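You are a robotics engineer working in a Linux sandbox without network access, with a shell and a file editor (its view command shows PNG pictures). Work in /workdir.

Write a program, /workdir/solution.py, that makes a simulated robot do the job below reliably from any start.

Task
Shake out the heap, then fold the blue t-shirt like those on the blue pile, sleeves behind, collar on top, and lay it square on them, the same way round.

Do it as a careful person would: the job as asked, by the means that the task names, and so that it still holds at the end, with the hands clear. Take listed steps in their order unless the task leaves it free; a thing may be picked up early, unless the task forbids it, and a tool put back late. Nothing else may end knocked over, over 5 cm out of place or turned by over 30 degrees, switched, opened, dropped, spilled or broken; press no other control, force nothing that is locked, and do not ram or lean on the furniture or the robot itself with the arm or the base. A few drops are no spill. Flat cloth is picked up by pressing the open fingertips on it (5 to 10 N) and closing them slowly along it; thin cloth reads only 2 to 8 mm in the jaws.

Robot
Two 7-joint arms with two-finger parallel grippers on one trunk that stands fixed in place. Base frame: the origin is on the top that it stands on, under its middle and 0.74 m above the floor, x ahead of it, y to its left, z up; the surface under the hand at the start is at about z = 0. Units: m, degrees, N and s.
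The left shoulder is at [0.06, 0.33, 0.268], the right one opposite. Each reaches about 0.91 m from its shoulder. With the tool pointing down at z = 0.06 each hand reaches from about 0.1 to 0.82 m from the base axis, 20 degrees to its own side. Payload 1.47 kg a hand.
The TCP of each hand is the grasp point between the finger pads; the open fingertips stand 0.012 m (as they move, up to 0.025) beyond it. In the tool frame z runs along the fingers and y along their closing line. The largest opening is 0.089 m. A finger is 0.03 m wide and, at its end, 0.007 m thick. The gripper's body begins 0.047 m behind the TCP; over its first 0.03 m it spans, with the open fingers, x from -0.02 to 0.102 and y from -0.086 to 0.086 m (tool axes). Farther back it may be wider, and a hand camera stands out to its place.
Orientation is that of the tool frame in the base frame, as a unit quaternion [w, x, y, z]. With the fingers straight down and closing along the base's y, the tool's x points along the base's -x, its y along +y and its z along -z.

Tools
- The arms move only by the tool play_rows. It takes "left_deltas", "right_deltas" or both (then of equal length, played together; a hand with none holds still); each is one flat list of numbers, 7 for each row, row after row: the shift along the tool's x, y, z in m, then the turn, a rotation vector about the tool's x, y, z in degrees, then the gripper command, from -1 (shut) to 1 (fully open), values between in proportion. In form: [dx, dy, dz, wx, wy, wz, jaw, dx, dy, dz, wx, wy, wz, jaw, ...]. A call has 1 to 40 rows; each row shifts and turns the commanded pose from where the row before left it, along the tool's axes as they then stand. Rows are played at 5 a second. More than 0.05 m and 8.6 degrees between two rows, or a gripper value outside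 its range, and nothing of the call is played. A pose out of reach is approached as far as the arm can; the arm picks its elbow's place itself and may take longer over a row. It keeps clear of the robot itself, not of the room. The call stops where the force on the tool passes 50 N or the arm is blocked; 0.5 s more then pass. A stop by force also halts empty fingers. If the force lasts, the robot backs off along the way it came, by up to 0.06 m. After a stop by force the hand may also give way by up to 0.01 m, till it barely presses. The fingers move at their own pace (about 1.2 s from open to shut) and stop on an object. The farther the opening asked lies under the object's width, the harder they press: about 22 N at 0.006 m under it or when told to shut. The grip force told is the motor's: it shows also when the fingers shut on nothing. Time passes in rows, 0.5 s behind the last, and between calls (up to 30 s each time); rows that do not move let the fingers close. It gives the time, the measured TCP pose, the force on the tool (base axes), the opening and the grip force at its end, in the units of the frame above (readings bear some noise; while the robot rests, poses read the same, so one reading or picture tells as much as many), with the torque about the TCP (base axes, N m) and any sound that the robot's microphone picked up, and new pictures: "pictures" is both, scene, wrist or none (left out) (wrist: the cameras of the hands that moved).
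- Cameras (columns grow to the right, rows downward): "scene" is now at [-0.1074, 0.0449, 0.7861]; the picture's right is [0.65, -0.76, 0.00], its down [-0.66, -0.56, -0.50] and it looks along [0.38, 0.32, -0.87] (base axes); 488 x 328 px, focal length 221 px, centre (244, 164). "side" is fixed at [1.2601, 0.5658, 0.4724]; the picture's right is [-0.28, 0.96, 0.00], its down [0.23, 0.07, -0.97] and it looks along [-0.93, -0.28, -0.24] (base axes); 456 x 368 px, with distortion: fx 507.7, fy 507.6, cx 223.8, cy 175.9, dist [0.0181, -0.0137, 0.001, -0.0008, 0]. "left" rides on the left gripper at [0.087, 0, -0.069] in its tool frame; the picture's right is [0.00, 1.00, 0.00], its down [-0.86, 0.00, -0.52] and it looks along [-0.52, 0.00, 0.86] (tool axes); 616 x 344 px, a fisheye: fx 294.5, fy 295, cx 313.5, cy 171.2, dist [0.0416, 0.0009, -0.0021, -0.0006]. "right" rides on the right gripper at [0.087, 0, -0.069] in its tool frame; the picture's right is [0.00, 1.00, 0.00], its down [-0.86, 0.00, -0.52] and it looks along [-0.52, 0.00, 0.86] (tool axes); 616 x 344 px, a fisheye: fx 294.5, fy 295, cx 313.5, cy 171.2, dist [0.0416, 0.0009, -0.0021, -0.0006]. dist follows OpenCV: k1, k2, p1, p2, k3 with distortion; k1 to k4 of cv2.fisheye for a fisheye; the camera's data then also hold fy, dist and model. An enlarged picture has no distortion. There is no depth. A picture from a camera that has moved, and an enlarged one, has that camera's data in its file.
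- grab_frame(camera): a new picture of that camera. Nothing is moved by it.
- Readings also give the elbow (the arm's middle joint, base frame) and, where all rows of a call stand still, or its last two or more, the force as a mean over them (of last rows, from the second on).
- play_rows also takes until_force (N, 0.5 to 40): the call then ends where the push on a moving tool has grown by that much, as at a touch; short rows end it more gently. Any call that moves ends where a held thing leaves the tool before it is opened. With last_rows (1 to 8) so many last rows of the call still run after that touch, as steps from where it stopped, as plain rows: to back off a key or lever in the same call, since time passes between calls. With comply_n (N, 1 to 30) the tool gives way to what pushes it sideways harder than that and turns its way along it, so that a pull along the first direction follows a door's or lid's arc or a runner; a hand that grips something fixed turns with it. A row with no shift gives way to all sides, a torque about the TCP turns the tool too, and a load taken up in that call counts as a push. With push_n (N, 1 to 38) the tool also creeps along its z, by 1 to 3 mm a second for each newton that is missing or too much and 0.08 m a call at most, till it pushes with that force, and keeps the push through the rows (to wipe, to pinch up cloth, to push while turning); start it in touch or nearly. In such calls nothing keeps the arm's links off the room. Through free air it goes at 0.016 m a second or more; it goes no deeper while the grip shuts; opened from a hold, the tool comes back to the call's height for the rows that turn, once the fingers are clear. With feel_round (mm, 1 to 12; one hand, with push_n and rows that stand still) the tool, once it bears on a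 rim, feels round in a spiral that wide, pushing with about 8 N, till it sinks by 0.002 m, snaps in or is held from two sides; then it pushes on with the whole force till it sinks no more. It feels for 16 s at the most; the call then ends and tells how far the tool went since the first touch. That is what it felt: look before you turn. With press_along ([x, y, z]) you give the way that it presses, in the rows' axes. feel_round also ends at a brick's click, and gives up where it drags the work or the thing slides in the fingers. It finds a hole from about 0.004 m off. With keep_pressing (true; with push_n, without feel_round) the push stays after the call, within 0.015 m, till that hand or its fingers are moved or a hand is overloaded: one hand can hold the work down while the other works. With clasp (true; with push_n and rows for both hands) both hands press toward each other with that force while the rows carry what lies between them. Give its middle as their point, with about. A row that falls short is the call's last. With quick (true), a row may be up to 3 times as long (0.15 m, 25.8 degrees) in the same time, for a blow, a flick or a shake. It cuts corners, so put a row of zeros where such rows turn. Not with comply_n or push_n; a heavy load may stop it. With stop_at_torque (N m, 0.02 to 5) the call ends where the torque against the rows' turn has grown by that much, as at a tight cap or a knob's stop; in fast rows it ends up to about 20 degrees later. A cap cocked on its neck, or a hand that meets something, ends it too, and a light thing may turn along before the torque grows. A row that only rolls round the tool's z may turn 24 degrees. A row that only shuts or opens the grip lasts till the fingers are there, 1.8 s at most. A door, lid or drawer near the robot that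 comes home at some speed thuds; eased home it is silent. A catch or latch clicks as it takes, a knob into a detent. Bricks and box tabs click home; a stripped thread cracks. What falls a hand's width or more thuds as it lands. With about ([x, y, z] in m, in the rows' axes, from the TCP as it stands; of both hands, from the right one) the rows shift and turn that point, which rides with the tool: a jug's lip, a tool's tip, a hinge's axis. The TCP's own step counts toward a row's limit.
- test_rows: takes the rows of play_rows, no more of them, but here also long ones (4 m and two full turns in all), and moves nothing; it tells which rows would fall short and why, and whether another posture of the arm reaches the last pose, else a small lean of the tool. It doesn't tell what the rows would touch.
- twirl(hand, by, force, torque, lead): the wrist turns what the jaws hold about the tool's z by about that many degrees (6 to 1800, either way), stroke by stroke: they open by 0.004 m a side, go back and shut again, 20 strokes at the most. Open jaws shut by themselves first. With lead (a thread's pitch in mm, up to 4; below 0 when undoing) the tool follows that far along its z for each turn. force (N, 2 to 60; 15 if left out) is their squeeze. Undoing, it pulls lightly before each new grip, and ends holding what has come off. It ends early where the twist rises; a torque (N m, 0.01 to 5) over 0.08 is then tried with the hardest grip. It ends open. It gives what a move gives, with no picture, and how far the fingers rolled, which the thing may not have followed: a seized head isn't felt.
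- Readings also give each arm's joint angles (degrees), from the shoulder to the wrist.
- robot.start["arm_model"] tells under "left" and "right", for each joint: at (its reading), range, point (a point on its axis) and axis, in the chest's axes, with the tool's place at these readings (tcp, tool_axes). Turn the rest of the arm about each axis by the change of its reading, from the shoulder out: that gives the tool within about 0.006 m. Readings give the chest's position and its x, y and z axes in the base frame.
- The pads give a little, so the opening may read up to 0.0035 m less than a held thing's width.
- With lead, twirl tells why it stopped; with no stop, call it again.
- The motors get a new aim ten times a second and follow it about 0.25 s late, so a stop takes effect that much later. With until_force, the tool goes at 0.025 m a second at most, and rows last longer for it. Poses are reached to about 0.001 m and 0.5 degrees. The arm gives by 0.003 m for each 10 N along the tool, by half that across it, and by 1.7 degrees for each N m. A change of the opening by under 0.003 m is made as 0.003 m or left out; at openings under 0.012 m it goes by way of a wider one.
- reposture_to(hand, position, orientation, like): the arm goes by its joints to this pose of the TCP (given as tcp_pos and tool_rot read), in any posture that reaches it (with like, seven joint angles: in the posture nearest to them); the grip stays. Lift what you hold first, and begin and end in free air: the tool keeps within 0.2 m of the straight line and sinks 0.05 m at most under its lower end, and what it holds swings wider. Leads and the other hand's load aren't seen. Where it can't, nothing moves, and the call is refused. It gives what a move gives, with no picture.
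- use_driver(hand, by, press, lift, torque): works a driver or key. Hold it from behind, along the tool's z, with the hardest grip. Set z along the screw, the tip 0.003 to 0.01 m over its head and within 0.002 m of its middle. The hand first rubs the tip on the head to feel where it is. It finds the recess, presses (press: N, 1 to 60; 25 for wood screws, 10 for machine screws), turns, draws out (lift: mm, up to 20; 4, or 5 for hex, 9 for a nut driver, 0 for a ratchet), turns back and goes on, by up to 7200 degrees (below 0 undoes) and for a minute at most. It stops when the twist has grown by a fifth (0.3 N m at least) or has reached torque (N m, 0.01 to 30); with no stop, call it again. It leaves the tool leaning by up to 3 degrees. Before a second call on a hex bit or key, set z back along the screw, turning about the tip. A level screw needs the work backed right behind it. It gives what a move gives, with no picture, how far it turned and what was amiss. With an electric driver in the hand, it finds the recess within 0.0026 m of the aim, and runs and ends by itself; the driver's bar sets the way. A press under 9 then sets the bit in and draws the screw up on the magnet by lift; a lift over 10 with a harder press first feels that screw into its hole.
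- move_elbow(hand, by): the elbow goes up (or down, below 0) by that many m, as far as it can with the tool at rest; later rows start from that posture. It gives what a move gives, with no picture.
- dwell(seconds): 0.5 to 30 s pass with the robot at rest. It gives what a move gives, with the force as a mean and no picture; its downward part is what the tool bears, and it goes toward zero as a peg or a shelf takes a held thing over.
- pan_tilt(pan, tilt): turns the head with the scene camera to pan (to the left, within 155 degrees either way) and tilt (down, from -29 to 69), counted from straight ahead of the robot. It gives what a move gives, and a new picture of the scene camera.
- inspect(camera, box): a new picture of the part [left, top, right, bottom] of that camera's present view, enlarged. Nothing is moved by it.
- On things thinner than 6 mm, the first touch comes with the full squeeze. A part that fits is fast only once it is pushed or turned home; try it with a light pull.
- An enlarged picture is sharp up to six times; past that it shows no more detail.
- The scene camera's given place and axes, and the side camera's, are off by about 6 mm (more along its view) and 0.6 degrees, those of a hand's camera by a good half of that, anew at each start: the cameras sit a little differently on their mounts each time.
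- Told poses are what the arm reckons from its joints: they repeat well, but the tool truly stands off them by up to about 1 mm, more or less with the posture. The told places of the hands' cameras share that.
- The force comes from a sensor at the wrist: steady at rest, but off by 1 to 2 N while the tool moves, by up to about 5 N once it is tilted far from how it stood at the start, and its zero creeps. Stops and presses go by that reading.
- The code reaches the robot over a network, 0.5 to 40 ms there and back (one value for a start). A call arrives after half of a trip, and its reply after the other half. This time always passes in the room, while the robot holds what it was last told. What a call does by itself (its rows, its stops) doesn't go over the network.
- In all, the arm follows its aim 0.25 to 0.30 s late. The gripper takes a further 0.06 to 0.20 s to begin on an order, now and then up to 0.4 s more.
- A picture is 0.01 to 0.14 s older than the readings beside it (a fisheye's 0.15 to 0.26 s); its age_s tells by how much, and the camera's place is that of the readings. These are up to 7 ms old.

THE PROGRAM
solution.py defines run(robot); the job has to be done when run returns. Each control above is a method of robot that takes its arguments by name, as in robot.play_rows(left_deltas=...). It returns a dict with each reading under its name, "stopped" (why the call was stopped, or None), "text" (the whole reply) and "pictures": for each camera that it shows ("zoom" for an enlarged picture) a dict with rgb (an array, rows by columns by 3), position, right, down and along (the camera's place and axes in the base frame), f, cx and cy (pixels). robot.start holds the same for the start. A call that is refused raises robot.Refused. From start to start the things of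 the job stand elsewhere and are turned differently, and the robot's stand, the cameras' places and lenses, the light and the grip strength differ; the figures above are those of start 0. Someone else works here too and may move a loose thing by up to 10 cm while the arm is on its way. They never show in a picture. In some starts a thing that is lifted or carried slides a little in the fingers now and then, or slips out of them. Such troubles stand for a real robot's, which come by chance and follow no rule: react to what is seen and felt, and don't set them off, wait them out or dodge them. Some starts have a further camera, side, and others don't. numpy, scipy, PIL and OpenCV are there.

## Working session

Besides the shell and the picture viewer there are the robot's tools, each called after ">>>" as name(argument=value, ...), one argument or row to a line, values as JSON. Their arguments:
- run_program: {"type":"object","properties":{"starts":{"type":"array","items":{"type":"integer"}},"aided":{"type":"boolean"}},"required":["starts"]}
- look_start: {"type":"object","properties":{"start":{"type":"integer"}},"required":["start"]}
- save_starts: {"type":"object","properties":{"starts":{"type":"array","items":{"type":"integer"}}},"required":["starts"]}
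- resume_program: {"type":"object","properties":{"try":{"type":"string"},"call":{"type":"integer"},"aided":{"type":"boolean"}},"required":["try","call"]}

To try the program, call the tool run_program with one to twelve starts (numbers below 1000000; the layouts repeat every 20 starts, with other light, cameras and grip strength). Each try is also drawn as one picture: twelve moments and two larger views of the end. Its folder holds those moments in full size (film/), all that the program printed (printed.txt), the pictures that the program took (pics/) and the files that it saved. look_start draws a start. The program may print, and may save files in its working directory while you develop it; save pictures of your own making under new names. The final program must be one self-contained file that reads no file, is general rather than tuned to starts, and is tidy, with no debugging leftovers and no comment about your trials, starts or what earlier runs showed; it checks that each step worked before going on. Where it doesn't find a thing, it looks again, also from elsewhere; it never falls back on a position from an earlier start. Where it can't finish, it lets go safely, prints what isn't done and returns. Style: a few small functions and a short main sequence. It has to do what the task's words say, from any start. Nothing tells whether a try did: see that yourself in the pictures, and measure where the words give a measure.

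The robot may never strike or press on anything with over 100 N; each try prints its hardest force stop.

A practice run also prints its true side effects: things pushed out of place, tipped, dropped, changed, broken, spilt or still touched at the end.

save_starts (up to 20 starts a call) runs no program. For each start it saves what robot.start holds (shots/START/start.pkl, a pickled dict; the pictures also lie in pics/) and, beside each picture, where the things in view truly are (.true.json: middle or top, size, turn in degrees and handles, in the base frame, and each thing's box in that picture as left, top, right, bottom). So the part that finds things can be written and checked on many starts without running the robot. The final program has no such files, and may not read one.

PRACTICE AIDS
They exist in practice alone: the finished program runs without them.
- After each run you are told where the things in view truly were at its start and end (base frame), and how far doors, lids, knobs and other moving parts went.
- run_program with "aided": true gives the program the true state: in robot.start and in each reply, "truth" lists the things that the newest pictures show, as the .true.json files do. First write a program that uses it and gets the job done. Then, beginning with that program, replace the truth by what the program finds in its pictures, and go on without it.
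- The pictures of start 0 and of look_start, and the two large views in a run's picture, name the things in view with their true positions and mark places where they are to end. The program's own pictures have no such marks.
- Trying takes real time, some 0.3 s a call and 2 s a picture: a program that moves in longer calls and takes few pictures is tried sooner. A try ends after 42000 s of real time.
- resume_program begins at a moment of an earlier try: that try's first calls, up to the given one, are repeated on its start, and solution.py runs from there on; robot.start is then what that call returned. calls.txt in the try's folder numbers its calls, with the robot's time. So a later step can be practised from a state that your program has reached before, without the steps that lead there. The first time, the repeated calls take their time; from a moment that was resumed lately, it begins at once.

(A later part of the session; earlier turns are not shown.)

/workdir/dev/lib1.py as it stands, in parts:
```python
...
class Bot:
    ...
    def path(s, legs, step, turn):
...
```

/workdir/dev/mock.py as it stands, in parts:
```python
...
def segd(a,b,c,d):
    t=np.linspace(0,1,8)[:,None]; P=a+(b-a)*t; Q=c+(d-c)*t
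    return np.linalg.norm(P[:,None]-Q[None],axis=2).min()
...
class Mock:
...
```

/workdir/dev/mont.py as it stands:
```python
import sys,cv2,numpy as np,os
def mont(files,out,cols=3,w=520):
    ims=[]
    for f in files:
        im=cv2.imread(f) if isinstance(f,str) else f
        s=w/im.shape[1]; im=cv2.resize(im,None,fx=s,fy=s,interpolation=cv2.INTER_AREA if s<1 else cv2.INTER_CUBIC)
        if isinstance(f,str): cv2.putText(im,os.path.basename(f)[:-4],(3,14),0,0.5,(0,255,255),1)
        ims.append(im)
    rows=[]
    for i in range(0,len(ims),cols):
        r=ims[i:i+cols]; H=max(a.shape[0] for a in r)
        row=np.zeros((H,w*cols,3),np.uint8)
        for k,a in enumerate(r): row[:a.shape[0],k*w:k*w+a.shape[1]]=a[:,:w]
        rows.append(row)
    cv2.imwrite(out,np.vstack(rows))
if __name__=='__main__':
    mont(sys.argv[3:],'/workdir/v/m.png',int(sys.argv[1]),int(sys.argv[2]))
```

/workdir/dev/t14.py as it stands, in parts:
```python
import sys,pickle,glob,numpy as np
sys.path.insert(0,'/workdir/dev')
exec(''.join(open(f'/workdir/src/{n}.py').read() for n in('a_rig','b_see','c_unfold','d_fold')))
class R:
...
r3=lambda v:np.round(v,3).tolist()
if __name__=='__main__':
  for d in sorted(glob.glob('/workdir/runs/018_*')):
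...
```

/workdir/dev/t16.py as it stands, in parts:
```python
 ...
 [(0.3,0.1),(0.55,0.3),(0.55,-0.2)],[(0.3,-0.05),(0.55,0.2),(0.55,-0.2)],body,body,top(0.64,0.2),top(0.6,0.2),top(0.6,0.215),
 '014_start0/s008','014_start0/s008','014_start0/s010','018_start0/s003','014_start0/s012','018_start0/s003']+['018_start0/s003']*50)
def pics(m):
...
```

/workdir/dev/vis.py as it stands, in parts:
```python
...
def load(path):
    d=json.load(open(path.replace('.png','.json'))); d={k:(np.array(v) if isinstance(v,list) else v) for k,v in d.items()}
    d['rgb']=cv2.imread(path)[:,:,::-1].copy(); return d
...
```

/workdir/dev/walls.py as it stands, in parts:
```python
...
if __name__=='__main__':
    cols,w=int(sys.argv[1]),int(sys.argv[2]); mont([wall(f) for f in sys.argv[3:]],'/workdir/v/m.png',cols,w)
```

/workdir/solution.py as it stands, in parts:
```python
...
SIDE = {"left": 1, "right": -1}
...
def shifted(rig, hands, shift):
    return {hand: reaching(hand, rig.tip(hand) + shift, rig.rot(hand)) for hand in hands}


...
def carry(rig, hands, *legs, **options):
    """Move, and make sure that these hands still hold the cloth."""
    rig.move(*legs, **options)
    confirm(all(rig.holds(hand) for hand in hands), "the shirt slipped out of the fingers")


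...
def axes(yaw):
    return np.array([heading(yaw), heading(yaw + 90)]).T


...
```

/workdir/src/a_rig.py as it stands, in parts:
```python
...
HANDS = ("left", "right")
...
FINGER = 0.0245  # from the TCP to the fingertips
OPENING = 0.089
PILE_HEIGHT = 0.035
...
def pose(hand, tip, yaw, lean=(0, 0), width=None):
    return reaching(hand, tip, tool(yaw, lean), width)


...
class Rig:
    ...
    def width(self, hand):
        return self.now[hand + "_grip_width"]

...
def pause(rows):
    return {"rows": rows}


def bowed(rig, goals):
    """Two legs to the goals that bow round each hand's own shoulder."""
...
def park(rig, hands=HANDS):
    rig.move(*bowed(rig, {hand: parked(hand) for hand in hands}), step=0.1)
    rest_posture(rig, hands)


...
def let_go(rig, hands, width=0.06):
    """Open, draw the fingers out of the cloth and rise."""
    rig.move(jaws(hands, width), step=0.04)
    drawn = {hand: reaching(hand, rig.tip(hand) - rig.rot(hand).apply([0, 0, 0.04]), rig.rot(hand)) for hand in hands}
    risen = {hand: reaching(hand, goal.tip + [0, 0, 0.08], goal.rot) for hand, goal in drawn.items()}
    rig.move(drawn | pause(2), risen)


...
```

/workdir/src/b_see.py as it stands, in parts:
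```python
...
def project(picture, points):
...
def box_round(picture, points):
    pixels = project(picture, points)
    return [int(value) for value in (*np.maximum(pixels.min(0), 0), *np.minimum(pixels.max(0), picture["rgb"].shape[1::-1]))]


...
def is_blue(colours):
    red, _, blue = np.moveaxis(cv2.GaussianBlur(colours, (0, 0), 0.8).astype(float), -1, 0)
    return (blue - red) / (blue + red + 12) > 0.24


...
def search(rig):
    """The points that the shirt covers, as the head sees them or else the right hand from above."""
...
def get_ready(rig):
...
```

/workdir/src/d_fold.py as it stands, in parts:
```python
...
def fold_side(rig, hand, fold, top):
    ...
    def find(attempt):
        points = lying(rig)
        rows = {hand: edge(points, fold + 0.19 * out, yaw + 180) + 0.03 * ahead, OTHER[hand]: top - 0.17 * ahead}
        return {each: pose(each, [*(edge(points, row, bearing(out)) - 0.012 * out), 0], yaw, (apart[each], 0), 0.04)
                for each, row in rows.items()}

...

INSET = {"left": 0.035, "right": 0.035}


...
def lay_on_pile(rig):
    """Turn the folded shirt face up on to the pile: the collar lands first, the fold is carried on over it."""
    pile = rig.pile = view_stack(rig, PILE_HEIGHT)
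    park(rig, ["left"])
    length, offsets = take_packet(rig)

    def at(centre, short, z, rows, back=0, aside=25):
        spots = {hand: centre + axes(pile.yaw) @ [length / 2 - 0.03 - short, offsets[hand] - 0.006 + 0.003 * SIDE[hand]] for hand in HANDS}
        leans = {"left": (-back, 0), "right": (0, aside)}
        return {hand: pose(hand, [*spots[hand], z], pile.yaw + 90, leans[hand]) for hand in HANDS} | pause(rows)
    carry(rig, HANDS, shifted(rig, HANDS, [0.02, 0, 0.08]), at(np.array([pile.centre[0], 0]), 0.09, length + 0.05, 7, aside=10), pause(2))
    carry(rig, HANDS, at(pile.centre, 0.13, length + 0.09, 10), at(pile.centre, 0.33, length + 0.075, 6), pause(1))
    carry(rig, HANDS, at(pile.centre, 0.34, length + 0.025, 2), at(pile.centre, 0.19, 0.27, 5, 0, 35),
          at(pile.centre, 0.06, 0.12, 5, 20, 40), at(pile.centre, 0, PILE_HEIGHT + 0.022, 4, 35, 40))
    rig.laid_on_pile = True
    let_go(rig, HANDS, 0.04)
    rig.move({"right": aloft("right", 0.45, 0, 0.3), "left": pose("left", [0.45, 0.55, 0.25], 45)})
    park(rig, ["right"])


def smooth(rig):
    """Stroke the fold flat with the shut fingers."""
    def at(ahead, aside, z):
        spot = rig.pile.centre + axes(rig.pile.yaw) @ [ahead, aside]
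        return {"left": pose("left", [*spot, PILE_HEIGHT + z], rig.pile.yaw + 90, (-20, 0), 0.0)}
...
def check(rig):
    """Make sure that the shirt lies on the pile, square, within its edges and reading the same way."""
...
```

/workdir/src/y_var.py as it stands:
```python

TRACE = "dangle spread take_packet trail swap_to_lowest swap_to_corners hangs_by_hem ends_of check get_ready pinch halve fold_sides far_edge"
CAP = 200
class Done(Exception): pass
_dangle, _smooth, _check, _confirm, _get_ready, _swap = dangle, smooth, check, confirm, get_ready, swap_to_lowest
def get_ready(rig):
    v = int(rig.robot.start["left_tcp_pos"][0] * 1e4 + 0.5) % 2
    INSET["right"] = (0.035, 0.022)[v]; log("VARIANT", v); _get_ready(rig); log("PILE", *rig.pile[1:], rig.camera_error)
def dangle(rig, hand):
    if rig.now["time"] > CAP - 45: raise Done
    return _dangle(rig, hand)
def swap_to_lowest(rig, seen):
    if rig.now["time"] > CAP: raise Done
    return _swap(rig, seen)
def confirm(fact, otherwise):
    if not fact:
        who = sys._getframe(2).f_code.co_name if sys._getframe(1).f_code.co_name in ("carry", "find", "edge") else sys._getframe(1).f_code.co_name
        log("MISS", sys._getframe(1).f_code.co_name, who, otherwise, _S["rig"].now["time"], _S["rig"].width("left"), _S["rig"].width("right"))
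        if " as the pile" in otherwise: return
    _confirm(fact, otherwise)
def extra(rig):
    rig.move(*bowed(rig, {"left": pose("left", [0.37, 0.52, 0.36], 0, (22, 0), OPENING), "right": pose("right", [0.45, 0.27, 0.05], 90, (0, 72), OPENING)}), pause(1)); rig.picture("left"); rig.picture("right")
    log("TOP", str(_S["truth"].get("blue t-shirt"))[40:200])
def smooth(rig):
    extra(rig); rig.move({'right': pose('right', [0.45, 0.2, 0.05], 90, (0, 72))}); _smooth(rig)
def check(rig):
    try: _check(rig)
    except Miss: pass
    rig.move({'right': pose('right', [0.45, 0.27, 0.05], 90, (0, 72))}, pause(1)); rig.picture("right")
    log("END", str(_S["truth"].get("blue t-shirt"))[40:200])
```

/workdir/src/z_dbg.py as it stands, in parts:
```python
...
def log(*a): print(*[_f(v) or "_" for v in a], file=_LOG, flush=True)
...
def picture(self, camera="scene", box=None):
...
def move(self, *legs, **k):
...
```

```bash
cd /workdir; sed -i 's/OTHER\[hand\]: top - 0.17 \* ahead/OTHER[hand]: top - 0.155 * ahead/' src/d_fold.py
cat > src/x_scan.py <<'E'

def scan(rig, hand, x, y, z=0.04):
    for dy in -0.07, 0.07:
        rig.move(*bowed(rig, {hand: pose(hand, [x - 0.01, y + dy, 0.33], 0, (22, 0), OPENING)}), pause(2))
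        rot = rig.rot(hand); cam = rig.now[hand + "_tcp_pos"] + rot.apply([0.087, 0, -0.069])
        view = dict(position=cam, right=rot.apply([0, 1, 0]), down=rot.apply([-0.857, 0, -0.515]), along=rot.apply([-0.515, 0, 0.857]),
                    model="fisheye", dist=[0.04, 0, 0, 0], f=295, cx=308, cy=172, rgb=np.zeros((344, 616, 3)))
        rig.picture(hand, box_round(view, [[x + a, y + b, z] for a in (-0.23, 0, 0.23) for b in (-0.19, 0, 0.19)]))
    log("TOP", str(_S["truth"].get("blue t-shirt"))[23:190])
E
cat > src/e_end.py <<'E'

TRACE = "take_packet ends_of check get_ready pinch"
def fold_and_stack(rig):
    try:
        get_ready(rig); log("PILE", *rig.pile[1:], rig.camera_error)
        scan(rig, "right", 0.42, -0.04, 0.02); park(rig, ["right"])
        lay_on_pile(rig)
        scan(rig, "left", *rig.pile.centre); rig.picture("side")
        smooth(rig)
        scan(rig, "left", *rig.pile.centre); rig.picture("side")
        check(rig)
    except Miss as e: log("MISS", str(e))
class Done(Exception): pass
E
cat > src/build.sh <<'E'
#!/bin/bash
# build.sh [final | experiment file]
cd /workdir/src
if [ "$1" = final ]; then cat a_rig.py b_see.py c_unfold.py d_fold.py > ../solution.py
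else cat a_rig.py b_see.py c_unfold.py d_fold.py x_scan.py ${1:-y_var.py} z_dbg.py > ../solution.py; fi
E
bash src/build.sh e_end.py; python -c "exec(open('solution.py').read().replace('log.txt','/tmp/log.txt'))"; python - <<'E'
import pickle,glob
s=set()
for f in glob.glob('/workdir/shots/*/start.pkl'):
    p=pickle.load(open(f,'rb'))['pictures']['left']; s.add((p['rgb'].shape[:2],round(p['f']),p.get('model')))
print(sorted(s))
E
```

```text
[((344, 616), 294, 'fisheye')]
```

>>> resume_program(
  try="014_start0",
  call=66,
  aided=true,
)

```text
start 0: the program ran to its end; ended at 189 s after 47 calls; force stops 0; side effects: none; picture: runs/021_start0/film.png
truly, at the start (base frame, m): blue t-shirt middle [0.341, 0.198, 0.044], its own corners (two of the hem, then the upper outer ends) [[0.248, 0.19, 0.004], [0.352, 0.216, 0.002], [0.261, 0.073, 0.012], [0.273, 0.257, 0.001]], the middle of its top edge [0.451, 0.166, 0.005], 12% lying open; folded blue t-shirt middle [0.369, 0.521, 0.029], turned 89.0 degrees; folded blue t-shirt middle [0.364, 0.53, 0.009], turned 87.0 degrees
truly, at the end (base frame, m): blue t-shirt middle [0.441, 0.515, 0.052], its own corners (two of the hem, then the upper outer ends) [[0.366, 0.562, 0.041], [0.315, 0.453, 0.04], [0.413, 0.431, 0.04], [0.348, 0.581, 0.042]], the middle of its top edge [0.295, 0.511, 0.057], 26% lying open; green shorts middle [0.395, -0.564, 0.04], its own corners (two of the hem, then the upper outer ends) [[0.338, -0.381, 0.031], [0.323, -0.398, 0.042], [0.243, -0.512, 0.033], [0.243, -0.501, 0.043]], the middle of its top edge [0.235, -0.692, 0.049], 33% lying open; folded green shorts middle [0.373, -0.549, 0.024], turned 91.0 degrees; folded green shorts middle [0.391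, -0.534, 0.008], turned 89.0 degrees; folded blue t-shirt middle [0.369, 0.521, 0.029], turned 89.0 degrees; folded blue t-shirt middle [0.364, 0.53, 0.009], turned 87.0 degrees
```

```bash
cd /workdir; cut -c1-230 runs/021_start0/log.txt; cat > dev/hmap.py <<'E'
"""height maps from pairs of scan pictures: python dev/hmap.py CELLW first_of_pair.pkl ..."""
import sys,pickle,glob,re,os,cv2,numpy as np
from scipy import ndimage as nd
sys.path.insert(0,'/workdir/dev'); from mont import mont
from t14 import project,is_blue
RES=0.0012
def samp(p,X,Y,Z):
    uv=project(p,np.stack([X,Y,Z+0*X],-1)).astype(np.float32)-0.5
    return cv2.remap(np.ascontiguousarray(p['rgb']),uv[...,0],uv[...,1],cv2.INTER_LINEAR)
def hmap(f):
    k=int(re.search(r'/s(\d+)_',f)[1]); g=glob.glob(os.path.dirname(f)+'/s%03d_*'%(k+1))[0]
    S=[pickle.load(open(x,'rb')) for x in(f,g)]; P=[s['pic'] for s in S]
    c=(np.array(P[0]['position'])+P[1]['position'])/2; cx,cy=c[0]+0.0,c[1]
    X,Y=np.meshgrid(np.arange(cx+0.25,cx-0.23,-RES),np.arange(cy+0.2,cy-0.2,-RES),indexing='ij'); zs=np.arange(-0.008,0.115,0.0015)
    def hp(im): g=np.log(im.astype(np.float32).mean(-1)+8); d=cv2.GaussianBlur(g,(0,0),0.7)-cv2.GaussianBlur(g,(0,0),3); return d/np.sqrt(cv2.GaussianBlur(d*d,(0,0),3)+1e-5)
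    sc=np.array([cv2.GaussianBlur(hp(samp(P[0],X,Y,z))*hp(samp(P[1],X,Y,z)),(0,0),5) for z in zs]); sc=nd.gaussian_filter1d(sc,1,axis=0)
    H=nd.median_filter(zs[sc.argmax(0)],9); Q=sc.max(0); a,b=samp(P[0],X,Y,H),samp(P[1],X,Y,H); im=np.where((Y>cy)[...,None],b,a)
    m=nd.binary_fill_holes(nd.binary_opening(is_blue(a)&is_blue(b),iterations=3)); lab,n=nd.label(m); m=lab==lab[m.shape[0]//2,m.shape[1]//2]
    return X,Y,H,Q,im,m,S[0]['truth']
def draw(f):
    X,Y,H,Q,im,m,T=hmap(f); inner=nd.binary_erosion(m,iterations=5)&(Q>0.25); h=H[inner]; med=np.median(h); t=T.get('blue t-shirt',{})
    txt='med%.0f p5 %.0f p95 %.0f p99 %.0f top%.0f'%tuple(1000*np.array([med,*np.percentile(h,[5,95,99]),t.get('top_z',0)]))
    col=cv2.applyColorMap(np.clip((H-med+0.02)/0.05*255,0,255).astype(np.uint8),cv2.COLORMAP_JET); col[~m|(Q<0.2)]=40
    out=np.hstack([np.clip(im[...,::-1]*1.25,0,255).astype(np.uint8),col]); px=lambda p:(int((Y[0,0]-p[1])/RES),int((X[0,0]-p[0])/RES))
    p=T.get('folded blue t-shirt')
    if p and Y.mean()>0.3:
        a=np.radians(p['yaw']-90); R=np.array([[np.cos(a),-np.sin(a)],[np.sin(a),np.cos(a)]])
        cv2.polylines(out,[np.array([px(p['centre'][:2]+R@v) for v in([.18,.143],[.18,-.143],[-.18,-.143],[-.18,.143])])],True,(0,255,255),1)
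    name=re.search(r'(\d+)_start(\d+)/s(\d+)',f); name='%s_%s/%s'%name.groups(); print(name,txt)
    cv2.putText(out,name+' '+txt,(3,18),0,0.62,(0,255,255),2); return out
if __name__=='__main__': mont([draw(f) for f in sys.argv[3:]],'/workdir/v/m.png',int(sys.argv[1]),int(sys.argv[2]))
E
ls runs/021_start0; python dev/hmap.py 2 660 $(ls runs/021_start0/*scan.pkl | awk 'NR%2')
```

```text
  reposture right 118.300
  snap 1 calibrate t=122.2 neck [0.597, -0.037, 0.002] top 0.048
  snap 2 get_ready t=124.8 neck [0.597, -0.037, 0.002] top 0.048
  snap 3 view_stack t=126.2 neck [0.597, -0.037, 0.002] top 0.048
get_ready t=127.2 w=0.0888,0.0888 ->None
PILE [0.371,0.516] -1.380 0.350 0.279 [0.395,0.516] 175.410 [0.0,0.004,-0.0,0.006,0.0,0.008]
  snap 4 scan t=130.2 neck [0.597, -0.037, 0.002] top 0.048
  snap 5 scan t=131.6 neck [0.597, -0.037, 0.002] top 0.048
TOP , 'centre': [0.402, -0.025, 0.012], 'corners': [[0.228, 0.12, 0.007], [0.236, -0.156, 0.011], [0.565, -0.195, 0.003], [0.565, 0.13, 0.019]],
  snap 6 view_stack t=136.2 neck [0.597, -0.037, 0.002] top 0.048
  snap 7 find t=138.1 neck [0.597, -0.037, 0.002] top 0.048
ends_of t=138.1 w=0.0888,0.0888 ->([0.23,-0.017],[0.606,-0.042]) inside=[0.27,-0.024] fold=[0.23,-0.017]
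  force 0.012 -0.600 0.014 0.700
  slow pinch 11 rows 5.300
  force 0.009 7.800 0.008 8.800
pinch t=146.3 w=0.0072,0.008 ->True
take_packet t=146.3 w=0.0072,0.008 ->(0.376,(0.104,-0.105)) packet=(0.376,-0.017)
  slow let_go 1 rows 2.300
  reposture right 168.100
  snap 8 scan t=169.8 neck [0.212, 0.497, 0.043] top 0.087
  snap 9 scan t=171.2 neck [0.212, 0.497, 0.043] top 0.087
TOP , 'centre': [0.404, 0.513, 0.056], 'corners': [[0.194, 0.42, 0.034], [0.545, 0.375, 0.058], [0.544, 0.643, 0.059], [0.242, 0.656, 0.054]], '
  snap 10 fold_and_stack t=171.2 neck [0.212, 0.497, 0.043] top 0.087
  snap 11 scan t=183.6 neck [0.295, 0.511, 0.057] top 0.084
  snap 12 scan t=185.0 neck [0.295, 0.511, 0.057] top 0.084
TOP , 'centre': [0.441, 0.515, 0.052], 'corners': [[0.275, 0.419, 0.05], [0.58, 0.376, 0.018], [0.604, 0.624, 0.036], [0.307, 0.665, 0.048]], 't
  snap 13 fold_and_stack t=185.0 neck [0.295, 0.511, 0.057] top 0.084
  snap 14 view_stack t=186.2 neck [0.295, 0.511, 0.057] top 0.084
  snap 15 view_stack t=187.5 neck [0.295, 0.511, 0.057] top 0.084
  snap 16 view_stack t=189.3 neck [0.295, 0.511, 0.057] top 0.084
check t=189.3 w=0.0888,0.0396 ->None
MISS the blue pile with a print on top is not seen
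wall 2366.995
calls.txt
film
film.png
log.txt
pics
printed.txt
s001_calibrate.pkl
s002_get_ready.pkl
s003_view_stack.pkl
s004_scan.pkl
s005_scan.pkl
s006_view_stack.pkl
s007_find.pkl
s008_scan.pkl
s009_scan.pkl
s010_fold_and_stack.pkl
s011_scan.pkl
s012_scan.pkl
s013_fold_and_stack.pkl
s014_view_stack.pkl
s015_view_stack.pkl
s016_view_stack.pkl
solution.py
021_0/004 med23 p5 5 p95 44 p99 97 top48
021_0/008 med70 p5 46 p95 83 p99 86 top87
021_0/011 med67 p5 26 p95 82 p99 86 top84
```

View /workdir/v/m.png

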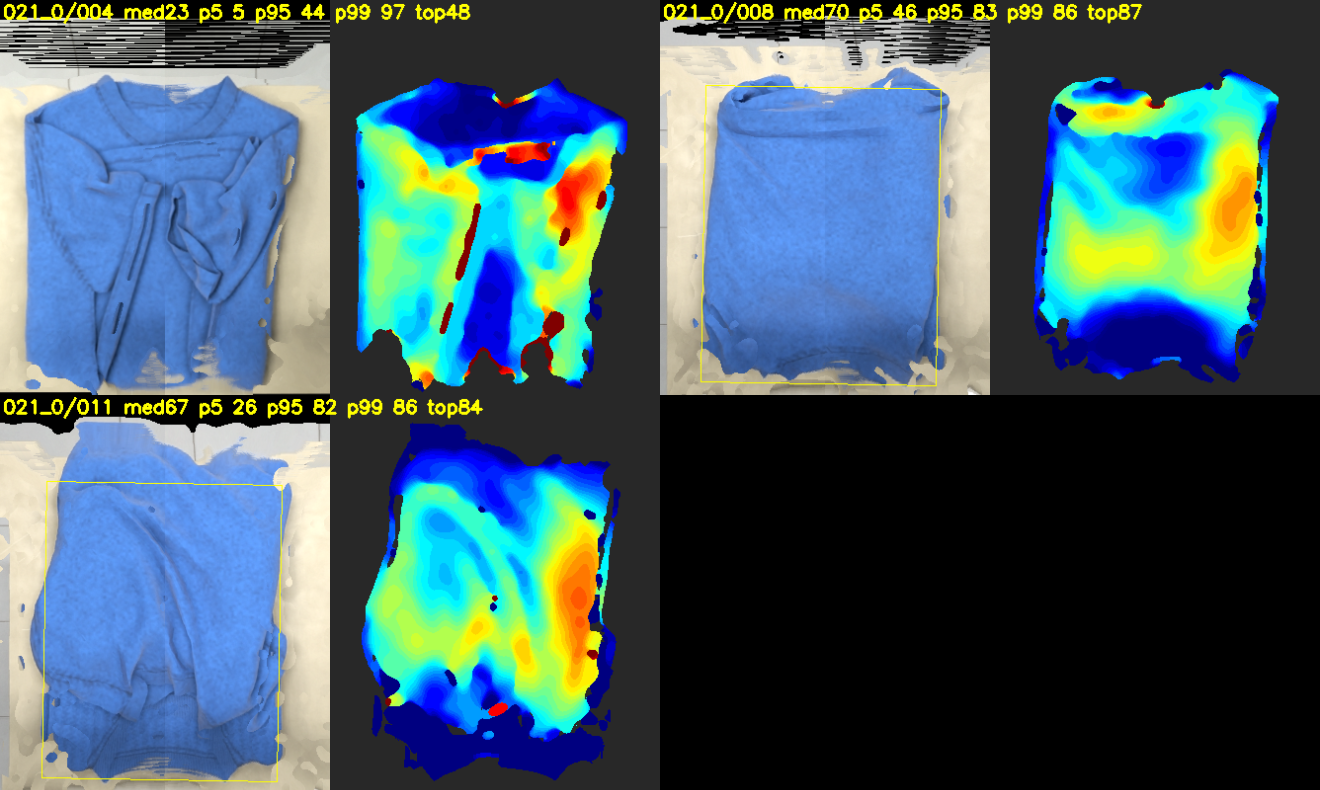

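```bash
cd /workdir; cut -c1-60 runs/021_start0/calls.txt | tail -36 | tr '\n' ';'; ls runs/021_start0/film; python - <<'E'
import sys,pickle,cv2; sys.path.insert(0,'/workdir/dev')
from mont import mont
L=lambda f:pickle.load(open(f'/workdir/runs/021_start0/{f}.pkl','rb'))['pic']['rgb'][:,:,::-1]
s=L('s010_fold_and_stack')[220:368,200:456]
mont([cv2.resize(s,(616,344),interpolation=cv2.INTER_CUBIC),L('s008_scan'),L('s009_scan'),L('s004_scan')],'/workdir/v/m.png',2,640)
E
```

```text
78 131.6 s play_rows;79 131.6 s inspect;80 134.2 s play_rows;81 136.2 s play_rows;82 136.2 s grab_frame;83 138.1 s play_rows;84 138.1 s inspect;85 143.4 s play_rows;86 146.3 s play_rows;87 149.1 s play_rows;88 153.2 s play_rows;89 157.0 s play_rows;90 159.3 s play_rows;91 160.8 s play_rows;92 163.4 s play_rows;93 166.0 s play_rows;94 168.1 s reposture_to;95 169.8 s play_rows;96 169.8 s inspect;97 171.2 s play_rows;98 171.2 s inspect;99 171.3 s grab_frame;100 174.7 s play_rows;101 177.2 s play_rows;102 180.6 s play_rows;103 183.6 s play_rows;104 183.6 s inspect;105 185.0 s play_rows;106 185.0 s inspect;107 185.1 s grab_frame;108 186.2 s play_rows;109 186.2 s grab_frame;110 187.5 s play_rows;111 187.5 s grab_frame;112 189.3 s play_rows;113 189.3 s grab_frame;00_0s.png
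01_18s.png
02_36s.png
03_49s.png
04_65s.png
05_78s.png
06_98s.png
07_112s.png
08_126s.png
09_143s.png
10_175s.png
11_189s.png
```

View /workdir/v/m.png

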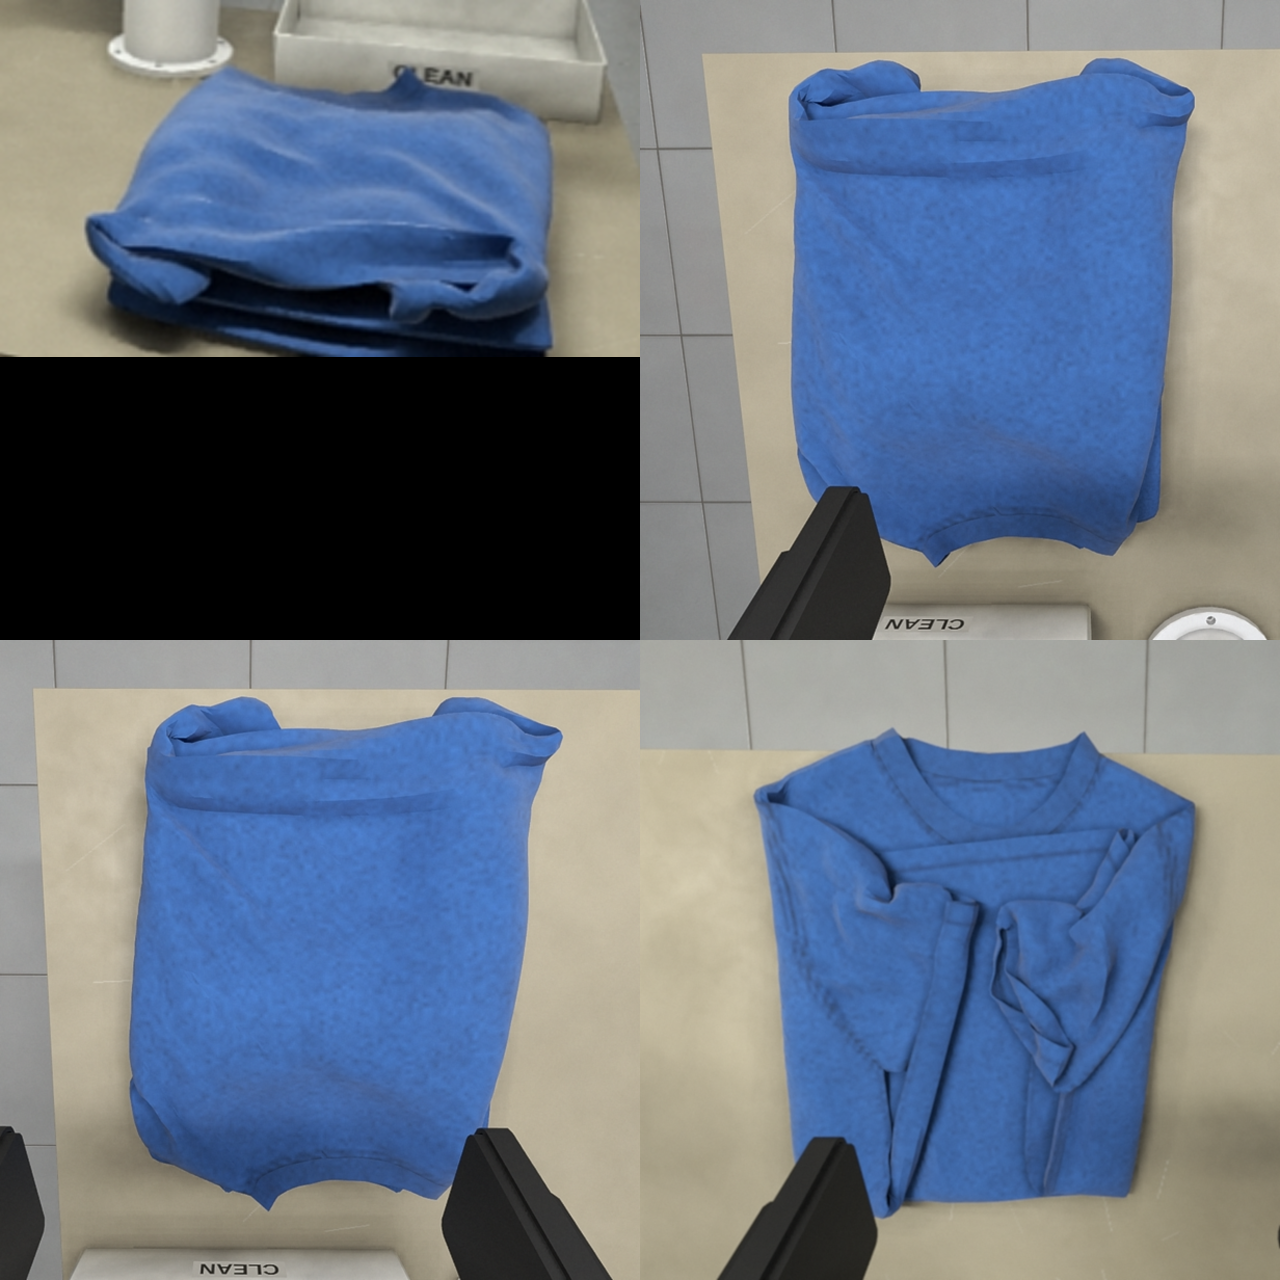

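```bash
cd /workdir; python - <<'E'
import re
f='src/d_fold.py'; s=open(f).read()
i=s.index('def smooth(rig)'); j=s.index('def check(rig)'); s=s[:i]+s[j:]; s=s.replace("    smooth(rig)\n","")
s=s.replace('INSET = {"left": 0.035, "right": 0.035}','INSET = {"left": 0.035, "right": 0.035}\nTWIST = [0]')
s=s.replace('''        return {hand: pose(hand, [*spots[hand], z], pile.yaw + 90, leans[hand]) for hand in HANDS} | pause(rows)''',
'''        yaws = {"left": 90, "right": 90 + TWIST[0] * back / 35}
        return {hand: pose(hand, [*spots[hand], z], pile.yaw + yaws[hand], leans[hand]) for hand in HANDS} | pause(rows)''')
s=s.replace("at(pile.centre, 0.06, 0.12, 5, 20, 40), at(pile.centre, 0, PILE_HEIGHT + 0.022, 4, 35, 40))\n    rig.laid_on_pile = True\n    let_go(rig, HANDS, 0.04)",
 "at(pile.centre, 0.06, 0.13, 5, 20, 40), at(pile.centre, 0, PILE_HEIGHT + 0.04, 4, 35, 40))\n    rig.laid_on_pile = True\n    let_go(rig, HANDS, 0.035)")
open(f,'w').write(s)
open('src/y_var.py','w').write('''
TRACE = "dangle spread take_packet trail swap_to_lowest swap_to_corners hangs_by_hem ends_of check get_ready pinch halve fold_sides far_edge"
CAP = 165
class Done(Exception): pass
_dangle, _check, _confirm, _get_ready, _swap, _lay = dangle, check, confirm, get_ready, swap_to_lowest, lay_on_pile
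def get_ready(rig):
    v = int(rig.robot.start["left_tcp_pos"][0] * 1e4 + 0.5) % 2
    TWIST[0] = (0, 22)[v]; log("VARIANT", v); _get_ready(rig); log("PILE", *rig.pile[1:], rig.camera_error)
def dangle(rig, hand):
    if rig.now["time"] > CAP - 55: raise Done
    return _dangle(rig, hand)
def swap_to_lowest(rig, seen):
    if rig.now["time"] > CAP - 20: raise Done
    return _swap(rig, seen)
def confirm(fact, otherwise):
    if not fact:
        who = sys._getframe(2).f_code.co_name if sys._getframe(1).f_code.co_name in ("carry", "find", "edge") else sys._getframe(1).f_code.co_name
        log("MISS", sys._getframe(1).f_code.co_name, who, otherwise, _S["rig"].now["time"], _S["rig"].width("left"), _S["rig"].width("right"))
        if " as the pile" in otherwise: return
    _confirm(fact, otherwise)
def lay_on_pile(rig):
    scan(rig, "right", 0.42, -0.01, 0.02); park(rig, ["right"]); _lay(rig)
def check(rig):
    scan(rig, "left", *rig.pile.centre)
    try: _check(rig)
    except Miss as e: log("CHECK", str(e))
''')
E
bash src/build.sh; sed -i "s/'014_start0\/s010','018_start0\/s003','014_start0\/s012'/'014_start0\/s010','014_start0\/s010','014_start0\/s010','018_start0\/s003','014_start0\/s012'/" dev/t16.py; for p in "[0.385,0.543,7]" "[0.351,0.483,-3]"; do SP=0.68 TOP=42/s011 python dev/t16.py "$p" 2>&1 | cut -c1-200 | grep -E "call|short|STOP|MISS|CHECK|Error|check|FAILED"; done
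```

```text
['pinch', 'take'] call 55 t=121.3 rows 15 {'gap': (0.02, 9)} {'left': [0.44, -0.29, 0.03], 'right': [0.26, -0.25, 0.03]}
['pinch', 'take'] call 56 t=122.0 rows 1 {'gap': (0.02, 0)} {'left': [0.44, -0.29, 0.03], 'right': [0.26, -0.25, 0.03]}
['fold_side', 'fold_sides'] call 57 t=124.3 rows 9 {'gap': (0.026, 0)} {'left': [0.46, -0.07, 0.05], 'right': [0.27, -0.08, 0.05]}
['lay_on_pile', 'lay_on_pile'] call 79 t=163.5 rows 6 {'right dq': (57.044, 2)} {'left': [0.45, 0.55, 0.27], 'right': [0.45, -0.0, 0.32]}
check t=170.2 w=0.089,0.0350000065 ->None beyond=[0.01,0.011]
check t=170.2 w=0.089,0.0350000065 ->None
['pinch', 'take'] call 55 t=121.3 rows 15 {'gap': (0.02, 9)} {'left': [0.44, -0.29, 0.03], 'right': [0.26, -0.25, 0.03]}
['pinch', 'take'] call 56 t=122.0 rows 1 {'gap': (0.02, 0)} {'left': [0.44, -0.29, 0.03], 'right': [0.26, -0.25, 0.03]}
['fold_side', 'fold_sides'] call 57 t=124.3 rows 9 {'gap': (0.026, 0)} {'left': [0.46, -0.07, 0.05], 'right': [0.27, -0.08, 0.05]}
['lay_on_pile', 'lay_on_pile'] call 75 t=156.3 rows 17 {'gap': (0.02, 16)} {'left': [0.18, 0.6, 0.48], 'right': [0.17, 0.36, 0.47]}
['lay_on_pile', 'lay_on_pile'] call 76 t=160.0 rows 16 {'gap': (0.019, 1)} {'left': [0.53, 0.58, 0.1], 'right': [0.5, 0.34, 0.09]}
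['scan', 'check'] call 81 t=166.7 rows 6 {'left elbow x': (-0.139, 3)} {'left': [0.33, 0.41, 0.35]}
check t=170.0 w=0.089,0.0350000065 ->None beyond=[-0.002,0.0]
check t=170.0 w=0.089,0.0350000065 ->None
```

```bash
cd /workdir; cat > dev/t20.py <<'E'
import sys,pickle,numpy as np; sys.path.insert(0,'/workdir/dev'); import mock,kin
from t14 import *
S=pickle.load(open('/workdir/shots/0/start.pkl','rb')); m=mock.Mock(S,None)
N=['base','upper','fore','wrist','hand','bar','cam','finger']
def gap(goals):
    A={}
    for h,g in goals.items():
        q,e=m.ik(h,g.tip-g.rot.apply([0,0,FINGER]),g.rot,np.array([30 if h=='left' else -70,-19,0,120,0,80,-40.]))
        P,T,pts,_=kin.fk(h,q,True); A[h]=[(pts[0]*[1,1,0],pts[0],.063),(pts[0],pts[3],.055),(pts[3],pts[5],.05),(pts[5],pts[6],.045),(pts[6],P-T[:,2]*.08,.045),(P-T[:,2]*.06-T[:,1]*.065,P-T[:,2]*.06+T[:,1]*.065,.022),(P-T[:,2]*.07,P-T[:,2]*.07+T[:,0]*.09,.022),(P-T[:,2]*.05,P+T[:,2]*.01,.016)]; A[h+'q']=np.round(q).astype(int).tolist()
    return sorted((round(mock.segd(a,b,c,e)-r-t,3),N[i],N[j]) for i,(a,b,r) in enumerate(A['left']) for j,(c,e,t) in enumerate(A['right']))[:2],A['leftq'],A['rightq']
if __name__=='__main__':
  for c in (0.351,0.483),(0.352,0.54):
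    for z in 0.435,0.385:
      for ll,rl in [((0,0),(0,25)),((-25,0),(0,25)),((0,0),(-15,25)),((-20,0),(-20,25)),((0,15),(-15,25))]:
        print(c,z,ll,rl,*gap({'left':pose('left',[c[0]-0.19,c[1]+0.105,z],90,ll),'right':pose('right',[c[0]-0.19,c[1]-0.115,z],90,rl)}))
E
python dev/t20.py
```

```text
(0.351, 0.483) 0.435 (0, 0) (0, 25) [(np.float64(0.031), 'fore', 'bar'), (np.float64(0.034), 'fore', 'hand')] [-58, -32, -6, 107, -3, 105, 26] [80, -300, -1, 353, 5, 98, -8]
(0.351, 0.483) 0.435 (-25, 0) (0, 25) [(np.float64(0.002), 'upper', 'bar'), (np.float64(0.006), 'fore', 'cam')] [-43, -22, -3, 101, -21, 117, 37] [80, -300, -1, 353, 5, 98, -8]
(0.351, 0.483) 0.435 (0, 0) (-15, 25) [(np.float64(0.037), 'fore', 'bar'), (np.float64(0.053), 'upper', 'bar')] [-58, -32, -6, 107, -3, 105, 26] [73, -299, 0, 354, 22, 98, -9]
(0.351, 0.483) 0.435 (-20, 0) (-20, 25) [(np.float64(0.03), 'fore', 'bar'), (np.float64(0.038), 'upper', 'bar')] [-46, -24, -4, 102, -18, 114, 35] [71, -300, 1, 357, 27, 98, -10]
(0.351, 0.483) 0.435 (0, 15) (-15, 25) [(np.float64(0.042), 'fore', 'bar'), (np.float64(0.063), 'fore', 'cam')] [-52, -45, -4, 119, -12, 93, 32] [73, -299, 0, 354, 22, 98, -9]
(0.351, 0.483) 0.385 (0, 0) (0, 25) [(np.float64(0.031), 'upper', 'bar'), (np.float64(0.037), 'fore', 'hand')] [-59, -36, -5, 119, -3, 97, 26] [-89, -85, 16, 57, 161, 125, -17]
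(0.351, 0.483) 0.385 (-25, 0) (0, 25) [(np.float64(0.003), 'upper', 'bar'), (np.float64(0.02), 'fore', 'hand')] [-44, -25, -3, 112, -21, 109, 39] [-89, -85, 16, 57, 161, 125, -17]
(0.351, 0.483) 0.385 (0, 0) (-15, 25) [(np.float64(0.052), 'upper', 'bar'), (np.float64(0.061), 'fore', 'bar')] [-59, -36, -5, 119, -3, 97, 26] [73, -296, 0, 354, 21, 100, -9]
(0.351, 0.483) 0.385 (-20, 0) (-20, 25) [(np.float64(0.04), 'upper', 'bar'), (np.float64(0.055), 'fore', 'bar')] [-47, -27, -4, 113, -18, 107, 37] [71, -293, 0, 350, 27, 100, -9]
(0.351, 0.483) 0.385 (0, 15) (-15, 25) [(np.float64(0.052), 'fore', 'bar'), (np.float64(0.067), 'wrist', 'cam')] [-54, -49, -4, 130, -11, 87, 32] [73, -296, 0, 354, 21, 100, -9]
(0.352, 0.54) 0.435 (0, 0) (0, 25) [(np.float64(0.019), 'fore', 'hand'), (np.float64(0.019), 'fore', 'wrist')] [-63, -23, -6, 100, -2, 102, 21] [-110, -83, -18, 52, -152, 106, -358]
(0.352, 0.54) 0.435 (-25, 0) (0, 25) [(np.float64(-0.008), 'fore', 'cam'), (np.float64(-0.008), 'upper', 'bar')] [-48, -13, -4, 94, -23, 114, 31] [-110, -83, -18, 52, -152, 106, -358]
(0.352, 0.54) 0.435 (0, 0) (-15, 25) [(np.float64(0.038), 'fore', 'bar'), (np.float64(0.038), 'upper', 'bar')] [-63, -23, -6, 100, -2, 102, 21] [75, -296, 0, 355, 22, 84, -13]
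(0.352, 0.54) 0.435 (-20, 0) (-20, 25) [(np.float64(0.018), 'upper', 'bar'), (np.float64(0.024), 'fore', 'bar')] [-51, -15, -5, 95, -19, 111, 29] [73, -293, 1, 353, 28, 84, -14]
(0.352, 0.54) 0.435 (0, 15) (-15, 25) [(np.float64(0.042), 'fore', 'bar'), (np.float64(0.052), 'fore', 'cam')] [-58, -36, -5, 115, -10, 88, 26] [75, -296, 0, 355, 22, 84, -13]
(0.352, 0.54) 0.385 (0, 0) (0, 25) [(np.float64(0.026), 'fore', 'hand'), (np.float64(0.026), 'fore', 'wrist')] [-64, -26, -6, 112, -3, 94, 21] [-109, -85, -18, 50, -153, 109, -358]
(0.352, 0.54) 0.385 (-25, 0) (0, 25) [(np.float64(0.004), 'upper', 'bar'), (np.float64(0.008), 'fore', 'hand')] [-49, -16, -4, 105, -22, 106, 34] [-109, -85, -18, 50, -153, 109, -358]
(0.352, 0.54) 0.385 (0, 0) (-15, 25) [(np.float64(0.044), 'upper', 'bar'), (np.float64(0.065), 'fore', 'bar')] [-64, -26, -6, 112, -3, 94, 21] [75, -293, 1, 356, 21, 86, -12]
(0.352, 0.54) 0.385 (-20, 0) (-20, 25) [(np.float64(0.028), 'upper', 'bar'), (np.float64(0.05), 'fore', 'cam')] [-52, -19, -4, 106, -18, 103, 32] [73, -291, 1, 353, 27, 86, -14]
(0.352, 0.54) 0.385 (0, 15) (-15, 25) [(np.float64(0.059), 'fore', 'bar'), (np.float64(0.061), 'fore', 'cam')] [-60, -39, -5, 125, -10, 81, 27] [75, -293, 1, 356, 21, 86, -12]
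```

```bash
cd /workdir; python - <<'E'
f='src/d_fold.py'; s=open(f).read()
i=s.index('    def at(centre, short'); j=s.index('    rig.laid_on_pile = True')
s=s[:i]+'''    def at(short, z, rows, centre=pile.centre):
        """The fold so far short of its place; the hands lean as they must to reach and to keep clear of each other."""
        leans = {"left": (np.interp(short, [0, 0.14], [-35, 0]), np.interp(short, [0.14, 0.33], [0, 8])),
                 "right": (np.interp(short, [0.06, 0.33], [0, -18]), np.interp(z, [0.13, 0.4], [40, 22]))}
        yaws = {"left": 90, "right": 90 + np.interp(short, [0, 0.14], [TWIST[0], 0])}
        spots = {hand: centre + axes(pile.yaw) @ [length / 2 - 0.03 - short, offsets[hand] - 0.006 + 0.003 * SIDE[hand]] for hand in HANDS}
        return {hand: pose(hand, [*spots[hand], z], pile.yaw + yaws[hand], leans[hand]) for hand in HANDS} | pause(rows)
    carry(rig, HANDS, shifted(rig, HANDS, [0.02, 0, 0.08]), at(0.12, length + 0.05, 7, centre=[pile.centre[0], 0]), pause(2))
    carry(rig, HANDS, at(0.14, length + 0.09, 10), at(0.33, length + 0.075, 6), pause(1))
    carry(rig, HANDS, at(0.34, length + 0.025, 2), at(0.19, 0.27, 5), at(0.06, 0.13, 5), at(0, PILE_HEIGHT + 0.04, 4))
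'''+s[j:]
open(f,'w').write(s)
E
bash src/build.sh; for p in "[0.385,0.543,7]" "[0.351,0.483,-3]"; do SP=0.68 TOP=42/s011 python dev/t16.py "$p" 2>&1 | cut -c1-200 | grep -E "lay_on|short|STOP|MISS|CHECK|Error|FAILED"; done; sed -i 's/TWIST\[0\] = (0, 22)\[v\]/TWIST[0] = 22/' solution.py;  for p in "[0.385,0.543,7]" "[0.351,0.483,-3]"; do SP=0.68 TOP=42/s011 python dev/t16.py "$p" 2>&1 | cut -c1-200 | grep -E "lay_on|short|STOP|MISS|CHECK|Error|FAILED"; done; bash src/build.sh
```

```text
['lay_on_pile', 'lay_on_pile'] call 79 t=163.5 rows 6 {'right dq': (57.041, 2)} {'left': [0.45, 0.55, 0.27], 'right': [0.45, -0.0, 0.32]}
['lay_on_pile', 'lay_on_pile'] call 75 t=156.3 rows 17 {'gap': (0.034, 16)} {'left': [0.18, 0.59, 0.48], 'right': [0.18, 0.36, 0.47]}
['lay_on_pile', 'lay_on_pile'] call 76 t=160.0 rows 16 {'gap': (0.039, 0)} {'left': [0.53, 0.58, 0.1], 'right': [0.5, 0.34, 0.09]}
['lay_on_pile', 'lay_on_pile'] call 76 t=160.0 rows 16 {'right J7': (181.643, 15)} {'left': [0.54, 0.67, 0.1], 'right': [0.53, 0.4, 0.09]}
['let_go', 'lay_on_pile'] call 77 t=160.7 rows 1 {'right J7': (181.64, 0)} {'left': [0.54, 0.67, 0.1], 'right': [0.53, 0.4, 0.09]}
['let_go', 'lay_on_pile'] call 78 t=162.0 rows 4 {'right J7': (192.634, 1)} {'left': [0.56, 0.66, 0.21], 'right': [0.52, 0.36, 0.17]}
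['lay_on_pile', 'lay_on_pile'] call 79 t=163.9 rows 7 {'right dq': (69.167, 2)} {'left': [0.45, 0.55, 0.27], 'right': [0.45, -0.0, 0.32]}
['lay_on_pile', 'lay_on_pile'] call 75 t=156.3 rows 17 {'gap': (0.034, 16)} {'left': [0.18, 0.59, 0.48], 'right': [0.18, 0.36, 0.47]}
['lay_on_pile', 'lay_on_pile'] call 76 t=160.0 rows 16 {'gap': (0.039, 0)} {'left': [0.53, 0.58, 0.1], 'right': [0.5, 0.34, 0.09]}
```

```bash
cd /workdir; python - <<'E'
import pickle,numpy as np
S=pickle.load(open('/workdir/shots/0/start.pkl','rb')); print(S['arm_model']['right']['range'])
E
```

```text
[[-175.0, 175.0], [-116.0, 118.0], [-175.0, 175.0], [-3.0, 181.0], [-175.0, 175.0], [-95.0, 178.0], [-175.0, 175.0]]
```

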